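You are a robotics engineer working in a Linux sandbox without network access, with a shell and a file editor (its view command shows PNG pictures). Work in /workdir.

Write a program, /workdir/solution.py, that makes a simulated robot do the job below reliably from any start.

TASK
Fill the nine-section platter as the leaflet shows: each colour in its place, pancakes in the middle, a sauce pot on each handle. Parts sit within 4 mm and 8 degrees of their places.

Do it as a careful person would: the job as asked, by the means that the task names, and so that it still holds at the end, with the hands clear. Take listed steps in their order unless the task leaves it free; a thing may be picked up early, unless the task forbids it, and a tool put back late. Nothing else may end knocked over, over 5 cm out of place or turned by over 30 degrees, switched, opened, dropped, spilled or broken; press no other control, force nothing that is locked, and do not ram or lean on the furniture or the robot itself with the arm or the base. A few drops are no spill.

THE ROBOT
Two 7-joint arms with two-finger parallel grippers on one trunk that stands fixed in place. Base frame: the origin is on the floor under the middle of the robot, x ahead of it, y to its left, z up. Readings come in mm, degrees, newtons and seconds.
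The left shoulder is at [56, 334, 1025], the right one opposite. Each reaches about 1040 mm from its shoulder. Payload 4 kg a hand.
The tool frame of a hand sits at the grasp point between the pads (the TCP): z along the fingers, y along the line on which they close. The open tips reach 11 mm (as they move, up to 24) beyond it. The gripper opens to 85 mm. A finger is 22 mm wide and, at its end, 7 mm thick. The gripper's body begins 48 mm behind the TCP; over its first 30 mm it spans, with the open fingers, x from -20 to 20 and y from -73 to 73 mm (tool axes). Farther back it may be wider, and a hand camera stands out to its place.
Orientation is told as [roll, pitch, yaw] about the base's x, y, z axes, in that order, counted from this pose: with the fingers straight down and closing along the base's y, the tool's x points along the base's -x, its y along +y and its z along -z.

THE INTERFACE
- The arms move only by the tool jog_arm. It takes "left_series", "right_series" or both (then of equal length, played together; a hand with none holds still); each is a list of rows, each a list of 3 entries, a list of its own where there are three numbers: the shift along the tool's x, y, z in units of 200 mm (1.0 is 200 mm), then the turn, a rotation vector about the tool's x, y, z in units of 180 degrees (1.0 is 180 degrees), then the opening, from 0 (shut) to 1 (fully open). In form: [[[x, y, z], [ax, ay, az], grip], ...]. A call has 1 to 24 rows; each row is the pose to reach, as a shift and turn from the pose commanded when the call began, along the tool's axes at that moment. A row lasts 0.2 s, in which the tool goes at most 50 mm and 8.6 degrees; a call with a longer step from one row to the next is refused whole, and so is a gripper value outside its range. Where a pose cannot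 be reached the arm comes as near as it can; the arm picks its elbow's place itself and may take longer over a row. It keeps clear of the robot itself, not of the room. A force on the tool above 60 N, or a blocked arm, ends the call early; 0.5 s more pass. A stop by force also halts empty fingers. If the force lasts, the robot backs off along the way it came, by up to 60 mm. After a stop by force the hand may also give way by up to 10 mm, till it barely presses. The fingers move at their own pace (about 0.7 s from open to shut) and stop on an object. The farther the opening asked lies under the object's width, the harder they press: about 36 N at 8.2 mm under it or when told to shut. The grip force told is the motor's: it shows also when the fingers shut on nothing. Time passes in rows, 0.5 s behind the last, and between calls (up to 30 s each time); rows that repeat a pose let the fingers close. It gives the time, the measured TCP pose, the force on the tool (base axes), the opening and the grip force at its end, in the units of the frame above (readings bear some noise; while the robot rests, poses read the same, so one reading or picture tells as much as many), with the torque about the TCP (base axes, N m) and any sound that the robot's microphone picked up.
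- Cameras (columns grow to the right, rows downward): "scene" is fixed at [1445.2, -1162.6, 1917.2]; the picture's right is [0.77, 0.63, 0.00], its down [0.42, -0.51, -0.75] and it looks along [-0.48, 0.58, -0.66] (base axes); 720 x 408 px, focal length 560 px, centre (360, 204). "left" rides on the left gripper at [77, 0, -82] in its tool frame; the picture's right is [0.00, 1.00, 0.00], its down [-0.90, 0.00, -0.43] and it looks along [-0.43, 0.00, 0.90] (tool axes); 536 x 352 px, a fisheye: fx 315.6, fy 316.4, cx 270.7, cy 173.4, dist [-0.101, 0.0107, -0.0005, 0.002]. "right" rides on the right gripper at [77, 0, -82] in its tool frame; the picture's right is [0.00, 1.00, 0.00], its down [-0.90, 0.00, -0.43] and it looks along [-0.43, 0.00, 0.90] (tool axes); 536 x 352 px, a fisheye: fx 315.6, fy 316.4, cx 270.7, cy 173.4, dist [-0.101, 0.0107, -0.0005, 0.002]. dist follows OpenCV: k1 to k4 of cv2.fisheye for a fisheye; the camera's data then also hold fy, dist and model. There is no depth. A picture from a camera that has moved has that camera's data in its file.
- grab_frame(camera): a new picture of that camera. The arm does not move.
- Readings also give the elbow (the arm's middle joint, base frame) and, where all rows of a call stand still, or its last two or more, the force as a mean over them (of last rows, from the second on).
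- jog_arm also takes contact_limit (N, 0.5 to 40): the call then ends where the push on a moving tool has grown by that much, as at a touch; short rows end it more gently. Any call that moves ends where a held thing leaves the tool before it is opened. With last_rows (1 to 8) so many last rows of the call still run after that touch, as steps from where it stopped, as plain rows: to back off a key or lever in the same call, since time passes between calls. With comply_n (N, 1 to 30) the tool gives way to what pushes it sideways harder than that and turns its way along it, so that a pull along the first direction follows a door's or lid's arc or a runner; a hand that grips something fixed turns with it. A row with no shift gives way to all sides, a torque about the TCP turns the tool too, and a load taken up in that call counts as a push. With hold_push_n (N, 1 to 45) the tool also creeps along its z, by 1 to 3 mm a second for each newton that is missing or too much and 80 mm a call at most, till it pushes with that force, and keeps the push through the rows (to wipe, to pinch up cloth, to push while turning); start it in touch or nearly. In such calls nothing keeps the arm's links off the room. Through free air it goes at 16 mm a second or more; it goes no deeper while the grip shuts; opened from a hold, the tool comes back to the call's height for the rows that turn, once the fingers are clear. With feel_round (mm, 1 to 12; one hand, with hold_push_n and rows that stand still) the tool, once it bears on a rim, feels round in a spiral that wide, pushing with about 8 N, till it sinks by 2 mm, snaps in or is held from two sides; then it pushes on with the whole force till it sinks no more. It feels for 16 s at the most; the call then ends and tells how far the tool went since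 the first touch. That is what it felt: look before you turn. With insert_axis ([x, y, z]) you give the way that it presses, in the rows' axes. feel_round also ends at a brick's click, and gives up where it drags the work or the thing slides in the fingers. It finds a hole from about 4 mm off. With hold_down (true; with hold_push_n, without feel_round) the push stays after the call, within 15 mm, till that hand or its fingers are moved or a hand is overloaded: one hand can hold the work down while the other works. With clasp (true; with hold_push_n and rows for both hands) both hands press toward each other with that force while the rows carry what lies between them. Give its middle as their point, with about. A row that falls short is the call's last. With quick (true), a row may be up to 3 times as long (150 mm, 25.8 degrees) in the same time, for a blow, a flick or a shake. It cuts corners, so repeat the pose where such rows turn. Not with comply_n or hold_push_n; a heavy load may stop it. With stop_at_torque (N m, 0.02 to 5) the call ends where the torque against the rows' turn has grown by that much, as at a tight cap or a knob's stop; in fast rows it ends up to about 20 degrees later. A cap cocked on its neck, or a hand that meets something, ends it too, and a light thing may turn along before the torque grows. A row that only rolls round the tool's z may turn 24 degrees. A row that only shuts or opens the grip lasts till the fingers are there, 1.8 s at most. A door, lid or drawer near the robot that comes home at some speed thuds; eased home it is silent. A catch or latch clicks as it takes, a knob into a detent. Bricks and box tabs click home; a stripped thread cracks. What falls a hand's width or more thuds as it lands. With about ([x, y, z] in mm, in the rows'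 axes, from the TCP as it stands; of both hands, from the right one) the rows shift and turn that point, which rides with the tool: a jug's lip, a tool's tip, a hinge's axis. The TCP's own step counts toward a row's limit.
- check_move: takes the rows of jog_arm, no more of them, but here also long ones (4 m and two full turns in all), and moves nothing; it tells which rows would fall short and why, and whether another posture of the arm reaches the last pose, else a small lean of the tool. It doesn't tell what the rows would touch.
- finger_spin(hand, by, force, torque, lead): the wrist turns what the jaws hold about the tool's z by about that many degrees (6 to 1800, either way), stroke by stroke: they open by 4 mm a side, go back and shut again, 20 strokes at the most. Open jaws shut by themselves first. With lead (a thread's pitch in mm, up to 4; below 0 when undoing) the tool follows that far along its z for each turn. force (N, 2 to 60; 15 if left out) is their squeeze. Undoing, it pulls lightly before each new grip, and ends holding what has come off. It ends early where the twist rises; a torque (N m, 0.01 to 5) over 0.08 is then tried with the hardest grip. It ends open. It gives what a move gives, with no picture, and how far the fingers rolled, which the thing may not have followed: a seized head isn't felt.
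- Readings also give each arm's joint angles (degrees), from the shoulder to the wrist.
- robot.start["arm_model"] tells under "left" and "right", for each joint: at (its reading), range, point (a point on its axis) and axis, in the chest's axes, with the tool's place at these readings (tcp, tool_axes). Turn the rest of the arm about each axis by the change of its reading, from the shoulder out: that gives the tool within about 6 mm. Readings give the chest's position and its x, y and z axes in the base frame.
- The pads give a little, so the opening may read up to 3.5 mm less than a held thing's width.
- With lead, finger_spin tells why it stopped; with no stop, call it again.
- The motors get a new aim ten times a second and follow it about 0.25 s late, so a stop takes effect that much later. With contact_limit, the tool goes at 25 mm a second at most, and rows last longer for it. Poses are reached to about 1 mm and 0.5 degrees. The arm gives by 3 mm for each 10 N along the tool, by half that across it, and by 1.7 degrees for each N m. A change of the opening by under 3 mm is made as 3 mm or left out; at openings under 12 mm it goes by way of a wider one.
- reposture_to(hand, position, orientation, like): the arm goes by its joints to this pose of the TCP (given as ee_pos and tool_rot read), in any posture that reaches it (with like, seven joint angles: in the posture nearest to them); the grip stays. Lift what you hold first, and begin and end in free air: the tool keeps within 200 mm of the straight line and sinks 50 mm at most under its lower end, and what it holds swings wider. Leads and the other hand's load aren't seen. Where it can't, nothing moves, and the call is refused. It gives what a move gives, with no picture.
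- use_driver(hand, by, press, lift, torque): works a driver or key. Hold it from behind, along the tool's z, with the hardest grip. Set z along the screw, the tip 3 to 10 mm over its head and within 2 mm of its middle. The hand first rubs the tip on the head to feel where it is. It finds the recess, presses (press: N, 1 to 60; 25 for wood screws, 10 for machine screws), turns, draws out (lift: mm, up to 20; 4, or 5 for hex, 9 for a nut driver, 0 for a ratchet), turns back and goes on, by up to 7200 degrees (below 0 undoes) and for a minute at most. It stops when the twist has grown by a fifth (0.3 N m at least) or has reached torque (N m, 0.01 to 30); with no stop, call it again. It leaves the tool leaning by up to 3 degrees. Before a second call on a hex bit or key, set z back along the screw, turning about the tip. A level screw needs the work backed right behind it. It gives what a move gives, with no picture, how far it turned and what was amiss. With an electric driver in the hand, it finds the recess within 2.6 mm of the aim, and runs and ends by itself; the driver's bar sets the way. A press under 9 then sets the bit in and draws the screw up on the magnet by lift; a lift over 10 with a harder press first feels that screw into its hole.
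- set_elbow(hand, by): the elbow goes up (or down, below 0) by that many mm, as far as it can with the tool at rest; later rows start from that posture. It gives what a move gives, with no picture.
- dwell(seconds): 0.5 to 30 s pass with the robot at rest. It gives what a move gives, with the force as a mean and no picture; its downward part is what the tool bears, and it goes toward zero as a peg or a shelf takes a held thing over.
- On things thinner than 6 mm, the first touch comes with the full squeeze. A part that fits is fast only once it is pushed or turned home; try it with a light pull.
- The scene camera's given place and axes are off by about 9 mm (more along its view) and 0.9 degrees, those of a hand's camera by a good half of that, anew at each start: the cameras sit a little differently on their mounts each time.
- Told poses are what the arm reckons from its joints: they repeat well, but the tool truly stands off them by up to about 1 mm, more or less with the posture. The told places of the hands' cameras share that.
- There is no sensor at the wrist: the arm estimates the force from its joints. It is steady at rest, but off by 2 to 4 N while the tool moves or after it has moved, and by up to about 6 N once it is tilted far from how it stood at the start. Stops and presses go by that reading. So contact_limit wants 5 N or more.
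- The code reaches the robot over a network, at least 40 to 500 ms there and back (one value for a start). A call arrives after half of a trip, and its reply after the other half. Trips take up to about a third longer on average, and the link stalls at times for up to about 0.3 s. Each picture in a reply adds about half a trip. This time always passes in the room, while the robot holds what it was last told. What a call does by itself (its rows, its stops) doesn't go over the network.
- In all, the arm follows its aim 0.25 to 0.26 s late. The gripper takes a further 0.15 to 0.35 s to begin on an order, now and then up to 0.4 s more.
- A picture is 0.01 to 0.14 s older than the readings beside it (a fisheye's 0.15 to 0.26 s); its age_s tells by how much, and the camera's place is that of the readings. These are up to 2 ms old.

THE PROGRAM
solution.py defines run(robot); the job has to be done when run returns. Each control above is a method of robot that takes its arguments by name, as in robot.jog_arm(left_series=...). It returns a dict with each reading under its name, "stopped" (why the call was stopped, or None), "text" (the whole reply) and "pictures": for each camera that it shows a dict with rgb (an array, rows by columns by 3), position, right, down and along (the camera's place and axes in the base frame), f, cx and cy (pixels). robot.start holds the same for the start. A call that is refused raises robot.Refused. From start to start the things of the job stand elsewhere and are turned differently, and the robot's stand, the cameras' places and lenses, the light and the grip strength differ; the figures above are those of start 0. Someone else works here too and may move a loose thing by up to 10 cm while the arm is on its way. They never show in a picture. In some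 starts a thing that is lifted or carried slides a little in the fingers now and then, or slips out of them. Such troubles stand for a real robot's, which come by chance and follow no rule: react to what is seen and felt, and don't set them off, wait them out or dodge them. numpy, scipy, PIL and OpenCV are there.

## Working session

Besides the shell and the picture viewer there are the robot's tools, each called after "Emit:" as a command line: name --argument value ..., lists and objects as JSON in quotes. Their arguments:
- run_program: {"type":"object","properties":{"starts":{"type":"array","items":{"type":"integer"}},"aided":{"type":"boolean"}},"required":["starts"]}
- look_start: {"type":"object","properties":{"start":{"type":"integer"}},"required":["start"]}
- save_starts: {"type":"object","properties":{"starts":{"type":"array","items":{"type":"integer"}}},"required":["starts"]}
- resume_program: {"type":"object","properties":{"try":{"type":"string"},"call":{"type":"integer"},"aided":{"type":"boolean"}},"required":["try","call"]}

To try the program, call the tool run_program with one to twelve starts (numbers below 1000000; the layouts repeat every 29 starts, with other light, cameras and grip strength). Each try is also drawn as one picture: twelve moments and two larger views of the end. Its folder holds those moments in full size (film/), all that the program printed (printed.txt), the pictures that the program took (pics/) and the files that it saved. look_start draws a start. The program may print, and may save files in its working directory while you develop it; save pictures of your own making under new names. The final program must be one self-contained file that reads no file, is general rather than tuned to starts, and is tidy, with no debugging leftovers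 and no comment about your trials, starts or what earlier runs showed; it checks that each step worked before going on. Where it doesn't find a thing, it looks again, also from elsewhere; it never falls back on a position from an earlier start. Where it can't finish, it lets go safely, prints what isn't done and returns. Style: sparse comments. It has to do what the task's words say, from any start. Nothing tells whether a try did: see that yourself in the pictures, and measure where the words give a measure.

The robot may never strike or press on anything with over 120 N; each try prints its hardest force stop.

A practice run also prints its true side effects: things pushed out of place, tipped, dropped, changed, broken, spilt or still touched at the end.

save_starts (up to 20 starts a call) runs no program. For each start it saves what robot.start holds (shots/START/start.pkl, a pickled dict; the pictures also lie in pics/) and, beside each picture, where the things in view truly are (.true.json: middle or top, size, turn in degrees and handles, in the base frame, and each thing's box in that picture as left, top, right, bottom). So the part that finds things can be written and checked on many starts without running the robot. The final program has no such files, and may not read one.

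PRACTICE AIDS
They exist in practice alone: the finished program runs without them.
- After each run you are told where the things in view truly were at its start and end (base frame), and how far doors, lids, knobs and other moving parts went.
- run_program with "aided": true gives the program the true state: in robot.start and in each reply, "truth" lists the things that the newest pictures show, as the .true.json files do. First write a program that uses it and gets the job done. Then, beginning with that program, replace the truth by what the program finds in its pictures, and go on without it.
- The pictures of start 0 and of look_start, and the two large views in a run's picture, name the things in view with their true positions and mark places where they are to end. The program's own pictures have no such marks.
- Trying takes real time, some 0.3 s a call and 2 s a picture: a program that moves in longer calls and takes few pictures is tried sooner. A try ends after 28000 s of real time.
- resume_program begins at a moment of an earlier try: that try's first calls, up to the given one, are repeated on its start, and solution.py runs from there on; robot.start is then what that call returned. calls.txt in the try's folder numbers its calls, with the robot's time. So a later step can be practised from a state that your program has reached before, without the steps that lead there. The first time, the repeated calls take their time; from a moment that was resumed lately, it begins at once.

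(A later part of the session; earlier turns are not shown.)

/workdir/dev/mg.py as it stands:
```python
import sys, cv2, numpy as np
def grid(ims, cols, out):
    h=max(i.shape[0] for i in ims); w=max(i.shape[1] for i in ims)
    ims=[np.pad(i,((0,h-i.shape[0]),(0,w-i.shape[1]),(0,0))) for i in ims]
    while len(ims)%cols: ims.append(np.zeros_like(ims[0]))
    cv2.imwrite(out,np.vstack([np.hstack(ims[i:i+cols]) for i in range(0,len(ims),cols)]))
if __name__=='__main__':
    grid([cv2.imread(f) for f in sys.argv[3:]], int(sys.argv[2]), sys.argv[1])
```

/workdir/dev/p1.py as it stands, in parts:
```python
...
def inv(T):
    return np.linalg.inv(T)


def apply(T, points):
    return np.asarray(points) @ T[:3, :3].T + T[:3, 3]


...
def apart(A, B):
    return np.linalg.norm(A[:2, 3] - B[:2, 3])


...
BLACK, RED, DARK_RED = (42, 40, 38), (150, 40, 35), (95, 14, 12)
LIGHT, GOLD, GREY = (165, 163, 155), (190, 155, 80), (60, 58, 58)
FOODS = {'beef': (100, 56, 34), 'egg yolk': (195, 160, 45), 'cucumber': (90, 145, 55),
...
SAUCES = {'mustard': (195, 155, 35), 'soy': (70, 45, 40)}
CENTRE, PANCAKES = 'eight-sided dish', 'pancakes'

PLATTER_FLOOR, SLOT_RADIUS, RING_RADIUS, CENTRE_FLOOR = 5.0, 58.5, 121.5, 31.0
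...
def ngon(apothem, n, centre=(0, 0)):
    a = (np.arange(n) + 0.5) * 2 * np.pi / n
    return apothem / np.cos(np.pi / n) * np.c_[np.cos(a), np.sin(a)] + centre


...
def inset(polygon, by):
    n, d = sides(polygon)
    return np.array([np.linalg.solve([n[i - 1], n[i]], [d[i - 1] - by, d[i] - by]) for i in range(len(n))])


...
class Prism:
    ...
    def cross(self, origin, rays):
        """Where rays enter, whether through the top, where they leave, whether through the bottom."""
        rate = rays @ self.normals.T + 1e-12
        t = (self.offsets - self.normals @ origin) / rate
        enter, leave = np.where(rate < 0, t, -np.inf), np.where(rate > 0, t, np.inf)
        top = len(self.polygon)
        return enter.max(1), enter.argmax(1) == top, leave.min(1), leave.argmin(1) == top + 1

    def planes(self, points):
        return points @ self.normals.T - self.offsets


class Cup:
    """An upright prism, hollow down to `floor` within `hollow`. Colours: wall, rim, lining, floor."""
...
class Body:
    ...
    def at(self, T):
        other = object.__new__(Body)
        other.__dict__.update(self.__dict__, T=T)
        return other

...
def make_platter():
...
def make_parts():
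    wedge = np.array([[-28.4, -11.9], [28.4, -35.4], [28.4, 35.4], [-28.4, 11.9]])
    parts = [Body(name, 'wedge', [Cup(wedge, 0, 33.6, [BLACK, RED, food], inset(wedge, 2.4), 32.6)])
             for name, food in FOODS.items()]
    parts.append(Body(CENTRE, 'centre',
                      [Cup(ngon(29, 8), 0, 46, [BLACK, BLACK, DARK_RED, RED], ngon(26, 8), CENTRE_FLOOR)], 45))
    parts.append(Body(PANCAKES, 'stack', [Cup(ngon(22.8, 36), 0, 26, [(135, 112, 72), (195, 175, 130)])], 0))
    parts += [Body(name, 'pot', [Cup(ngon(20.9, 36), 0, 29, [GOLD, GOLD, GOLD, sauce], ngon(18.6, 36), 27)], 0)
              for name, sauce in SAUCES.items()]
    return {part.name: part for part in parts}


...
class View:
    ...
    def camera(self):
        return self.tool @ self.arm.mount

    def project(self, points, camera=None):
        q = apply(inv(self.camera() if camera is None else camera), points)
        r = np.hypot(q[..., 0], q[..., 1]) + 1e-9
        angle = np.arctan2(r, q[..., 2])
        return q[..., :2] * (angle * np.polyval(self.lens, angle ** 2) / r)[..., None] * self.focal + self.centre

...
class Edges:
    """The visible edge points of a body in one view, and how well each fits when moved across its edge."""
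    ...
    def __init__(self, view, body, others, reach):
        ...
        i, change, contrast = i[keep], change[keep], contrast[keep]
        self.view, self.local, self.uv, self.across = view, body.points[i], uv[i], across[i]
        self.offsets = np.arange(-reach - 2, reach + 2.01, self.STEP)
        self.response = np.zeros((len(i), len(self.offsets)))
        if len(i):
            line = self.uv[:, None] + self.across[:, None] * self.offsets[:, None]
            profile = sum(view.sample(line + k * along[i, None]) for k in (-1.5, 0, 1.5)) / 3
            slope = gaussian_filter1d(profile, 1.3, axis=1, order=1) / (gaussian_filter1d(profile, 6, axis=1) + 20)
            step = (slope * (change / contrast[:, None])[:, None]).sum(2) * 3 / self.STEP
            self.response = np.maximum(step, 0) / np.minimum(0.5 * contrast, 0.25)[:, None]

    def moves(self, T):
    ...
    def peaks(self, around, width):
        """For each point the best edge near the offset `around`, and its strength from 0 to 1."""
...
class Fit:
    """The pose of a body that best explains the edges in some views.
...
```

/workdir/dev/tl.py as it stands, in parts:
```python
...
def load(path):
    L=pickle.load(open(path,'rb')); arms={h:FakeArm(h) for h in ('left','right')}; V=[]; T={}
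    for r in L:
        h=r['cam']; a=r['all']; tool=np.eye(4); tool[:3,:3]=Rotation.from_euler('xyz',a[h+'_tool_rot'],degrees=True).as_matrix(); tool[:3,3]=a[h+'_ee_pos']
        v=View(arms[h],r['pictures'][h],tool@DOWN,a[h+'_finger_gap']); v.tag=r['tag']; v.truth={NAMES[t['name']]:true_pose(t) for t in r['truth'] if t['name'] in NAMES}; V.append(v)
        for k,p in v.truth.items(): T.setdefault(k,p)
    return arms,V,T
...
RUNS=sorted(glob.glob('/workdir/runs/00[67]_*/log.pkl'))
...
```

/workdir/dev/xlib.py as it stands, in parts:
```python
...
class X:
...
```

View /workdir/v/a.png

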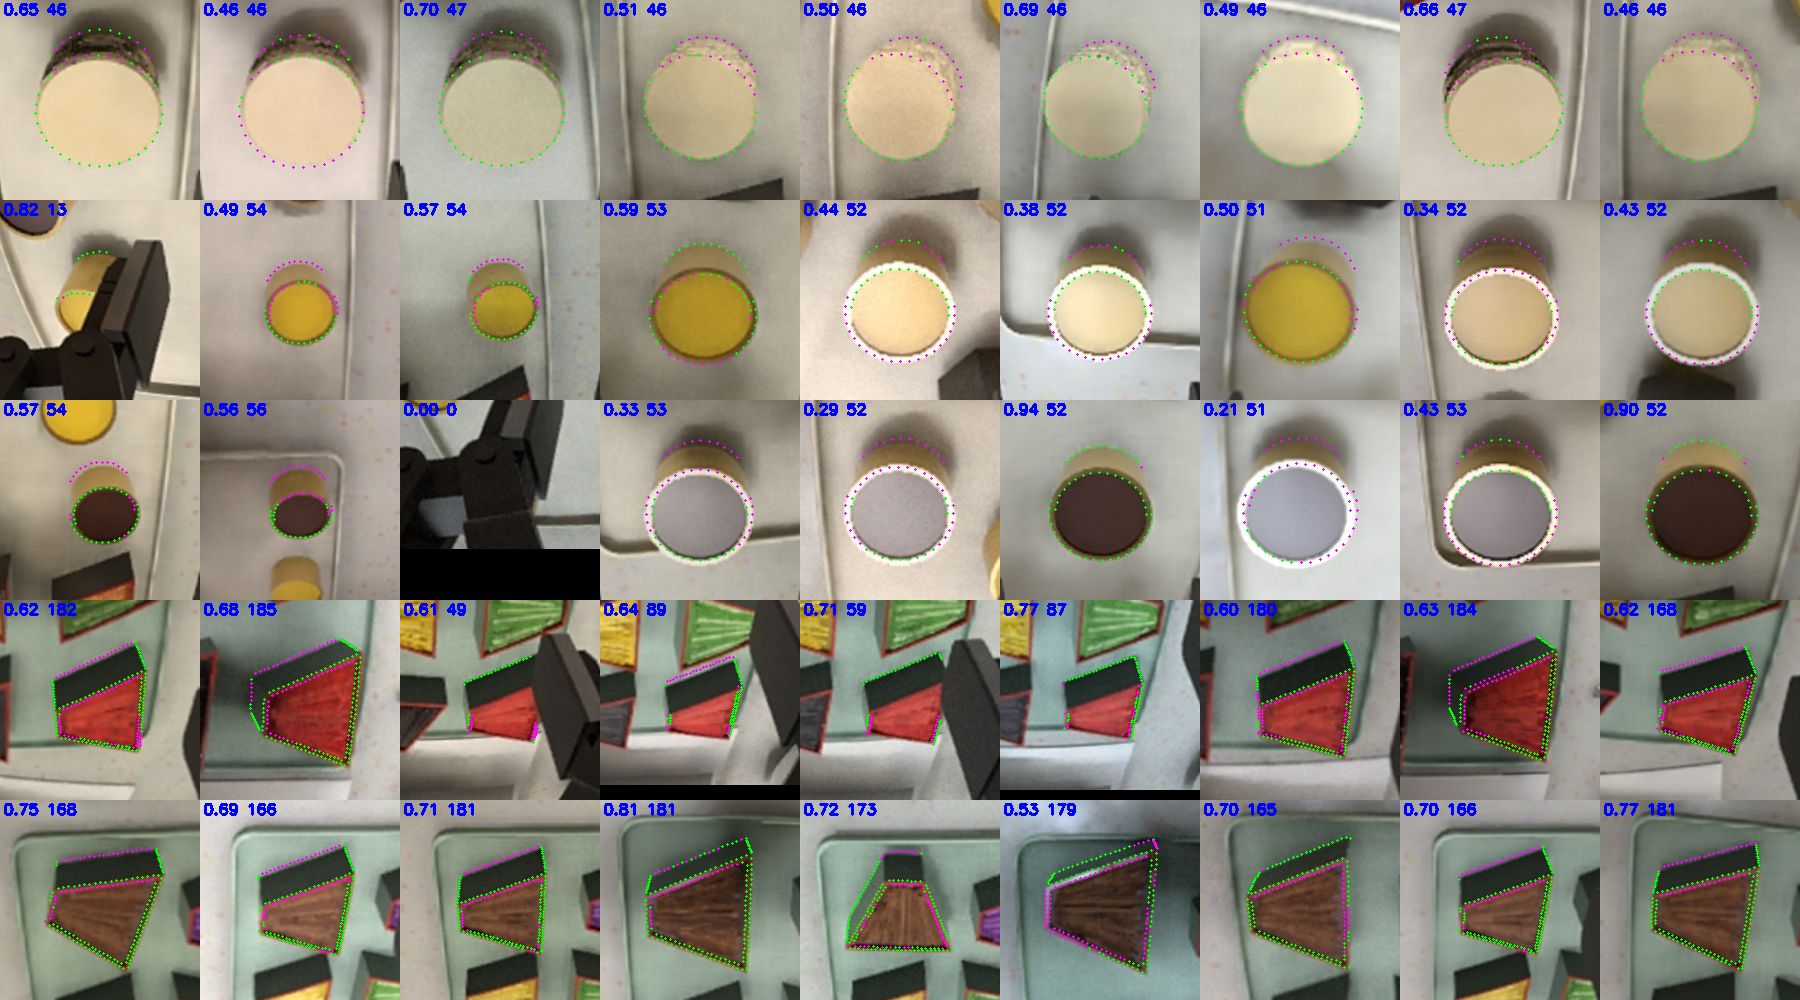

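```bash
cd /workdir && cat > dev/t10.py <<'E'
exec(open('/workdir/dev/p1.py').read()+open('/workdir/dev/p2.py').read()); exec(open('/workdir/dev/tl.py').read())
CAL=pickle.load(open('/workdir/dev/cal.pkl','rb')); parts=make_parts(); P=make_platter()
kind=sys.argv[1]
rows=[]
for path in RUNS:
    arms,V,T=load(path)
    for h,a in arms.items(): a.mount=CAL[path,h]
    B={n:(parts[n] if n in parts else P).at(T[n]) for n in T if n!='leaflet'}
    for v in V:
        if v.tag not in('sweep','hover','cal'): continue
        for n in B:
            b=B[n]
            if b.kind!=kind or n not in v.truth: continue
            oth=[o for k,o in B.items() if k!=n and apart(o.T,b.T)<170]
            d=v.camera()[:3,3]-b.T[:3,3]
            if np.hypot(*d[:2])>d[2]*.8: continue
            f=Fit(b,[v],oth,[2,2,.1,.1,.1,2])
            if f.count<.3*len(b.points) or f.quality<.45: continue
            e=Edges(v,b.at(f.T),oth,4); o,s=e.peaks(np.zeros(len(e.uv)),2.0); L=e.local; cup=b.cups[0]
            pl=cup.outer.planes(L)[:,:-2]; dist=pl.max(1); side=pl.argmax(1); nrm=cup.outer.normals[side]
            J=lambda D:((v.project(apply(f.T,L+.05*D))-e.uv)*e.across).sum(1)/.05
            top=(L[:,2]>b.height-.1)&(dist>-.1); inner=(L[:,2]>b.height-.1)&(dist<-.1); foot=L[:,2]<.1; Z=np.tile([0,0,1.],(len(L),1))
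            ok=(top|inner|foot)&(s>.5)&(dist<.1)
            Jp=np.stack([J(np.tile([1.,0,0],(len(L),1))),J(np.tile([0,1.,0],(len(L),1))),J(np.cross(Z,L))/30],1)
            Js=np.stack([J(nrm)*top,J(nrm)*inner,J(nrm)*foot,J(Z)*(top|inner),J(Z)*foot],1)
            rows.append((Jp[ok],Js[ok],o[ok]))
for free in ([0,1,2,3,4],[0,1,3,4]):
  G=np.zeros(5); X=[np.zeros(3) for r in rows]
  for it in range(12):
    H=np.eye(len(free))*.1; g=np.zeros(len(free))
    for i,(Jp,Js,o) in enumerate(rows):
        r=o-Jp@X[i]-Js@G; w=1/(1+(r/(.7 if it>2 else 2))**2)**2; Js=Js[:,free]
        A=np.linalg.inv(Jp.T@(Jp*w[:,None])+np.eye(3)*.1); C=Js.T@(Jp*w[:,None]); gp=Jp.T@(w*r)
        H+=Js.T@(Js*w[:,None])-C@A@C.T; g+=Js.T@(w*r)-C@A@gp; X[i]=X[i]+A@gp
    G[free]+=np.linalg.solve(H,g)*.8
  print(kind,len(rows),'top out, inner out, foot out, top z, foot z',G)
E
export OMP_NUM_THREADS=1 OPENBLAS_NUM_THREADS=1; for k in wedge centre pot stack; do python3 dev/t10.py $k; done; python3 -c "
import json;[print(t) for t in json.load(open('/workdir/shots/0/pics/000_scene.true.json'))] " 2>&1 | head -20; ls shots/0 shots/0/*
```

```text
wedge 104 top out, inner out, foot out, top z, foot z [-0.08 -0.4   0.07  0.33  4.38]
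wedge 104 top out, inner out, foot out, top z, foot z [-0.1  -0.42  0.    0.5   4.42]
centre 22 top out, inner out, foot out, top z, foot z [-0.32 -0.43 -0.12  2.69  5.82]
centre 22 top out, inner out, foot out, top z, foot z [-0.3  -0.41  0.    2.57  6.02]
pot 63 top out, inner out, foot out, top z, foot z [-0.66 -0.27 -0.67  4.16  6.16]
pot 63 top out, inner out, foot out, top z, foot z [-0.44 -0.09  0.    2.34  5.43]
stack 27 top out, inner out, foot out, top z, foot z [ 0.56  0.   -0.28 -2.42  0.4 ]
stack 27 top out, inner out, foot out, top z, foot z [ 0.66  0.    0.   -3.21  0.16]
time_s
things
shots/0/start.pkl

shots/0:
pics
start.pkl

shots/0/pics:
000_left.json
000_left.png
000_left.true.json
000_right.json
000_right.png
000_right.true.json
000_scene.json
000_scene.png
000_scene.true.json
```

```bash
cd /workdir && cat > dev/t11.py <<'E'
exec(open('/workdir/dev/p1.py').read()+open('/workdir/dev/p2.py').read()); exec(open('/workdir/dev/tl.py').read())
for p in ('004','005'):
    arms,V,T=load('/workdir/runs/%s_start0/log.pkl'%p)
    print([(i,v.tag,v.arm.side[0]) for i,v in enumerate(V)])
    ims=[cv2.putText(v.rgb[...,::-1].astype(np.uint8).copy(),str(i),(5,20),0,.7,(0,255,255),2) for i,v in enumerate(V)]
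    grid([cv2.resize(i,None,fx=.7,fy=.7,interpolation=cv2.INTER_AREA) for i in ims],5,'/workdir/v/%s.png'%p)
E
python3 dev/t11.py; python3 -c "
import json;[print(t) for t in json.load(open('/workdir/shots/0/pics/000_scene.true.json'))['things']] " | cut -c1-250
```

```text
[(0, 'leaf', 'r'), (1, 'ov', 'r'), (2, 'tray', 'r'), (3, 'tray', 'r'), (4, 'tray', 'r'), (5, 'pl', 'r'), (6, 'pl', 'r'), (7, 'pl', 'r'), (8, 'pl', 'r'), (9, 'ov', 'l'), (10, 'tray', 'l'), (11, 'tray', 'l'), (12, 'tray', 'l'), (13, 'tray', 'l'), (14, 'pl', 'l'), (15, 'pl', 'l'), (16, 'pl', 'l'), (17, 'pl', 'l'), (18, 'pl', 'l'), (19, 'pl', 'l')]
[(0, '', 'r'), (1, '', 'r'), (2, '', 'r'), (3, '', 'r'), (4, '', 'r'), (5, '', 'r'), (6, '', 'r'), (7, '', 'r'), (8, '', 'r'), (9, '', 'r'), (10, '', 'r'), (11, '', 'r'), (12, '', 'l'), (13, '', 'l'), (14, '', 'l'), (15, '', 'l'), (16, '', 'l'), (17, '', 'l'), (18, '', 'l'), (19, '', 'l')]
{'name': 'lacquer platter', 'centre': [607.0, 65.0, 861.0], 'size': [300.0, 186.0, 22.0], 'yaw': -171.0, 'tilt': 0, 'foot_top_z': [850.0, 872.0], 'box': [361, 133, 452, 175]}
{'name': 'cucumber dish', 'centre': [739.0, -315.0, 871.0], 'size': [71.0, 57.0, 34.0], 'yaw': 92.0, 'tilt': 0, 'foot_top_z': [854.0, 888.0], 'box': [346, 217, 373, 244]}
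{'name': 'egg yolk dish', 'centre': [653.0, -315.0, 871.0], 'size': [71.0, 57.0, 34.0], 'yaw': -89.0, 'tilt': 0, 'foot_top_z': [854.0, 888.0], 'box': [328, 209, 354, 235]}
{'name': 'beef dish', 'centre': [653.0, -220.0, 871.0], 'size': [71.0, 57.0, 34.0], 'yaw': -90.0, 'tilt': 0, 'foot_top_z': [854.0, 888.0], 'box': [350, 192, 376, 216]}
{'name': 'egg white dish', 'centre': [736.0, 474.0, 871.0], 'size': [71.0, 57.0, 34.0], 'yaw': 89.0, 'tilt': 0, 'foot_top_z': [854.0, 888.0], 'box': [492, 100, 514, 119]}
{'name': 'red pepper dish', 'centre': [739.0, -410.0, 871.0], 'size': [71.0, 57.0, 34.0], 'yaw': -87.0, 'tilt': 0, 'foot_top_z': [854.0, 888.0], 'box': [327, 241, 356, 270]}
{'name': 'mushroom dish', 'centre': [653.0, -410.0, 871.0], 'size': [71.0, 57.0, 34.0], 'yaw': -94.0, 'tilt': 0, 'foot_top_z': [854.0, 888.0], 'box': [304, 227, 332, 254]}
{'name': 'carrot dish', 'centre': [650.0, 475.0, 871.0], 'size': [71.0, 57.0, 34.0], 'yaw': 92.0, 'tilt': 0, 'foot_top_z': [854.0, 888.0], 'box': [471, 92, 492, 111]}
{'name': 'red cabbage dish', 'centre': [739.0, -220.0, 871.0], 'size': [71.0, 57.0, 34.0], 'yaw': -90.0, 'tilt': 0, 'foot_top_z': [854.0, 888.0], 'box': [373, 204, 400, 229]}
{'name': 'eight-sided dish', 'centre': [742.0, 279.0, 877.0], 'size': [58.0, 58.0, 46.0], 'yaw': -90.0, 'tilt': 0, 'foot_top_z': [854.0, 900.0], 'box': [467, 123, 488, 145]}
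{'name': 'pancake stack', 'centre': [706.0, 348.0, 867.0], 'size': [46.0, 46.0, 26.0], 'yaw': 87.0, 'tilt': 0, 'foot_top_z': [854.0, 880.0], 'box': [471, 118, 486, 125]}
{'name': 'mustard pot', 'centre': [639.0, 308.0, 868.0], 'size': [42.0, 42.0, 29.0], 'yaw': 80.0, 'tilt': 0, 'foot_top_z': [854.0, 883.0], 'box': [449, 116, 462, 129]}
{'name': 'soy sauce pot', 'centre': [641.0, 377.0, 868.0], 'size': [42.0, 42.0, 29.0], 'yaw': -176.0, 'tilt': 0, 'foot_top_z': [854.0, 883.0], 'box': [460, 107, 473, 121]}
{'name': 'leaflet', 'centre': [673.0, -689.0, 983.0], 'size': [420.0, 193.0, 265.0], 'yaw': -89.0, 'tilt': 0, 'foot_top_z': [850.0, 1115.0], 'box': [143, 191, 330, 398]}
```

View /workdir/v/005.png

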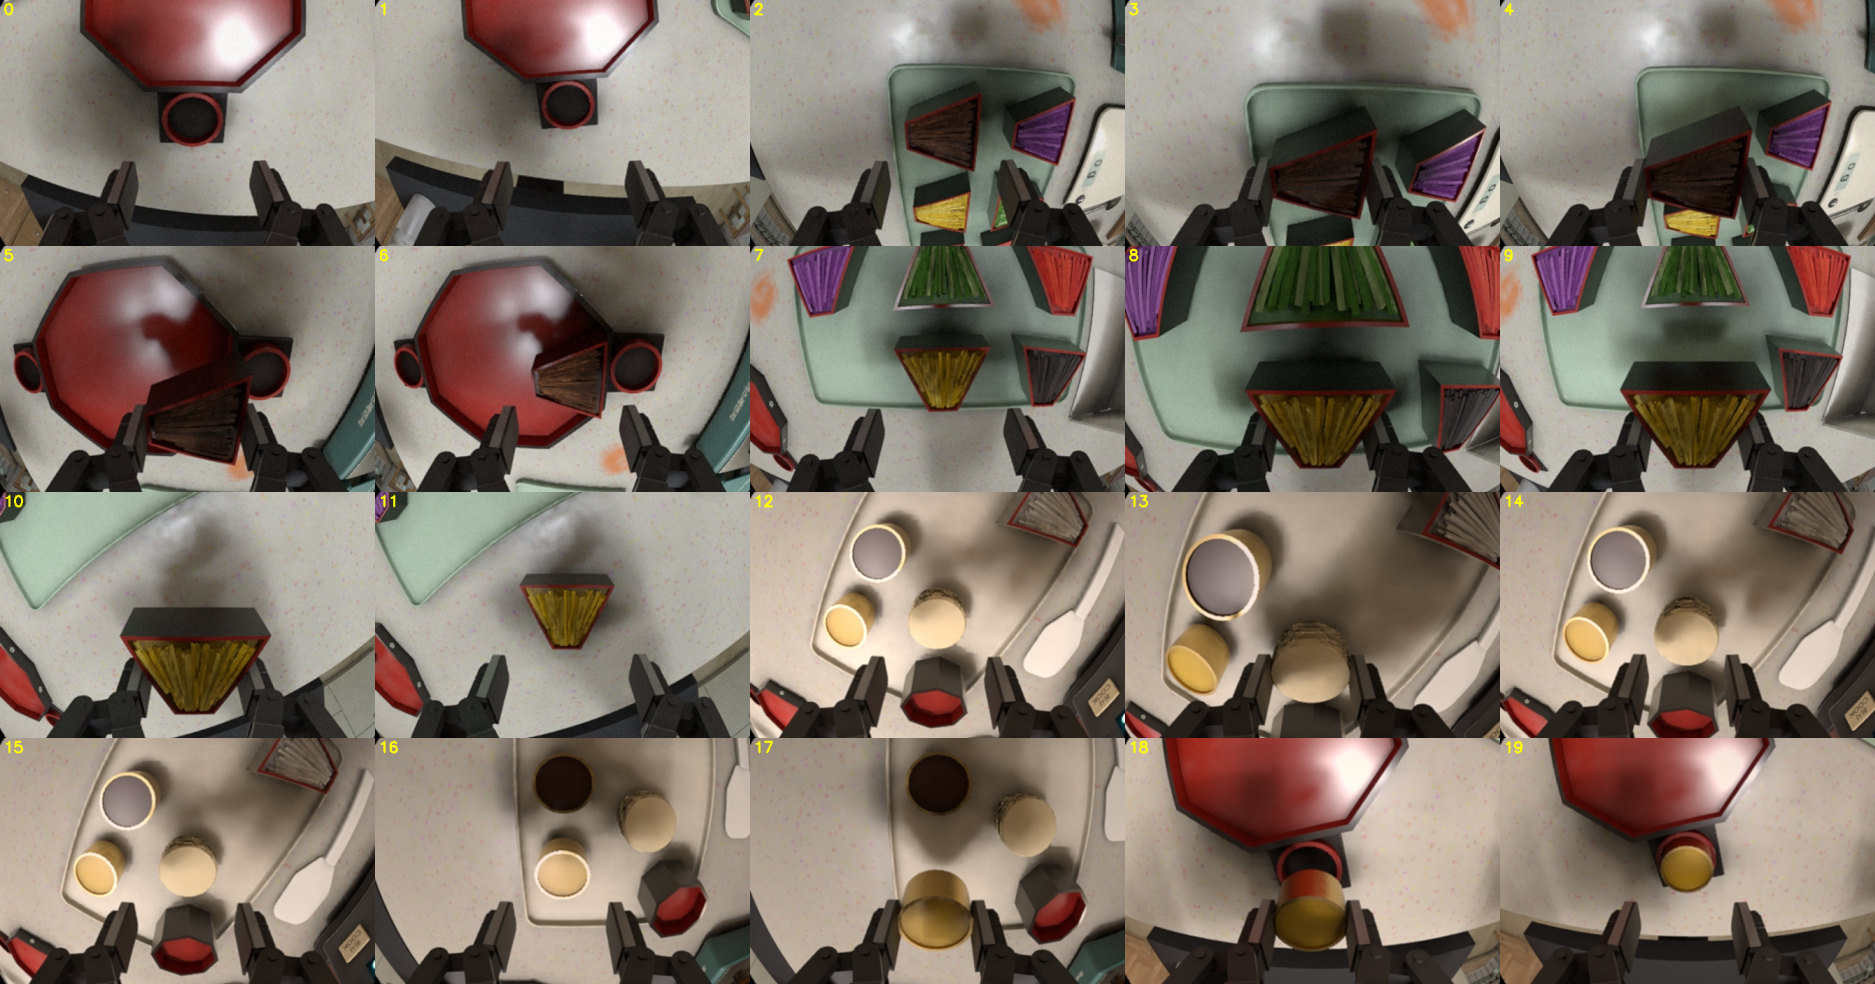

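```bash
cd /workdir && python3 - <<'E'
s=open('dev/p1.py').read()
s=s.replace("Cup(wedge, 0, 33.6, [BLACK, RED, food], inset(wedge, 2.4), 32.6)","Cup(wedge, 4, 33.6, [BLACK, RED, food], inset(wedge, 2.7), 32.6)")
s=s.replace("Cup(ngon(29, 8), 0, 46, [BLACK, BLACK, DARK_RED, RED], ngon(26, 8), CENTRE_FLOOR)","Cup(ngon(29, 8), 3.3, 46, [BLACK, BLACK, DARK_RED, RED], ngon(26, 8), CENTRE_FLOOR)")
s=s.replace("Cup(ngon(20.9, 36), 0, 29, [GOLD, GOLD, GOLD, sauce], ngon(18.6, 36), 27)","Cup(ngon(20.9, 36), 3, 29, [DARK_GOLD, GOLD, GOLD, sauce], ngon(18.6, 36), 27)")
s=s.replace("[(135, 112, 72), (195, 175, 130)]","[(135, 112, 72), (189, 178, 145)]")
s=s.replace("LIGHT, GOLD, GREY = (165, 163, 155), (190, 155, 80), (60, 58, 58)","LIGHT, GREY, GOLD, DARK_GOLD = (165, 163, 155), (60, 58, 58), (200, 170, 110), (140, 110, 60)")
a=s.index("FOODS = "); b=s.index("CENTRE, PANCAKES")
s=s[:a]+"""FOODS = {'beef': (94, 60, 41), 'egg yolk': (172, 143, 48), 'cucumber': (85, 122, 60),
         'red cabbage': (85, 45, 98), 'carrot': (168, 98, 38), 'mushroom': (53, 49, 48),
         'red pepper': (148, 43, 36), 'egg white': (160, 157, 149)}
SAUCES = {'mustard': (188, 159, 55), 'soy': (71, 52, 49)}
"""+s[b:]
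s=s.replace('''            step = (slope * (change / contrast[:, None])[:, None]).sum(2) * 3 / self.STEP
            self.response = np.maximum(step, 0) / np.minimum(0.5 * contrast, 0.25)[:, None]
''','''            slope *= 3 / self.STEP
            if body.kind in ('pot', 'stack'):  # glare and shade turn their edges either way
                self.response = np.linalg.norm(slope - 0.6 * slope.mean(2, keepdims=True), axis=2) / 0.07
            else:
                step = (slope * (change / contrast[:, None])[:, None]).sum(2)
                self.response = np.maximum(step, 0) / np.minimum(0.5 * contrast, 0.25)[:, None]
''')
open('dev/p1.py','w').write(s)
s=open('dev/t10.py').read()
s=s.replace("foot=L[:,2]<.1","foot=L[:,2]<cup.outer.z0+.1").replace("([0,1,2,3,4],[0,1,3,4])","([0,1,3,4],[0,1,4])")
open('dev/t10.py','w').write(s)
E
export OMP_NUM_THREADS=1 OPENBLAS_NUM_THREADS=1; for k in wedge centre pot stack; do python3 dev/t10.py $k; done; python3 dev/t9.py pancakes mustard soy 'eight-sided dish' beef
```

```text
wedge 104 top out, inner out, foot out, top z, foot z [-0.05 -0.08  0.    0.   -0.42]
wedge 104 top out, inner out, foot out, top z, foot z [-0.05 -0.08  0.    0.   -0.41]
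centre 22 top out, inner out, foot out, top z, foot z [-0.31 -0.42  0.    2.66  2.82]
centre 22 top out, inner out, foot out, top z, foot z [ 0.15 -0.    0.    0.   -2.15]
pot 75 top out, inner out, foot out, top z, foot z [-0.16  0.    0.    1.4   0.63]
pot 75 top out, inner out, foot out, top z, foot z [ 0.01  0.14  0.    0.   -1.42]
stack 30 top out, inner out, foot out, top z, foot z [ 0.43  0.    0.   -1.9   2.62]
stack 30 top out, inner out, foot out, top z, foot z [0.16 0.   0.   0.   5.53]
```

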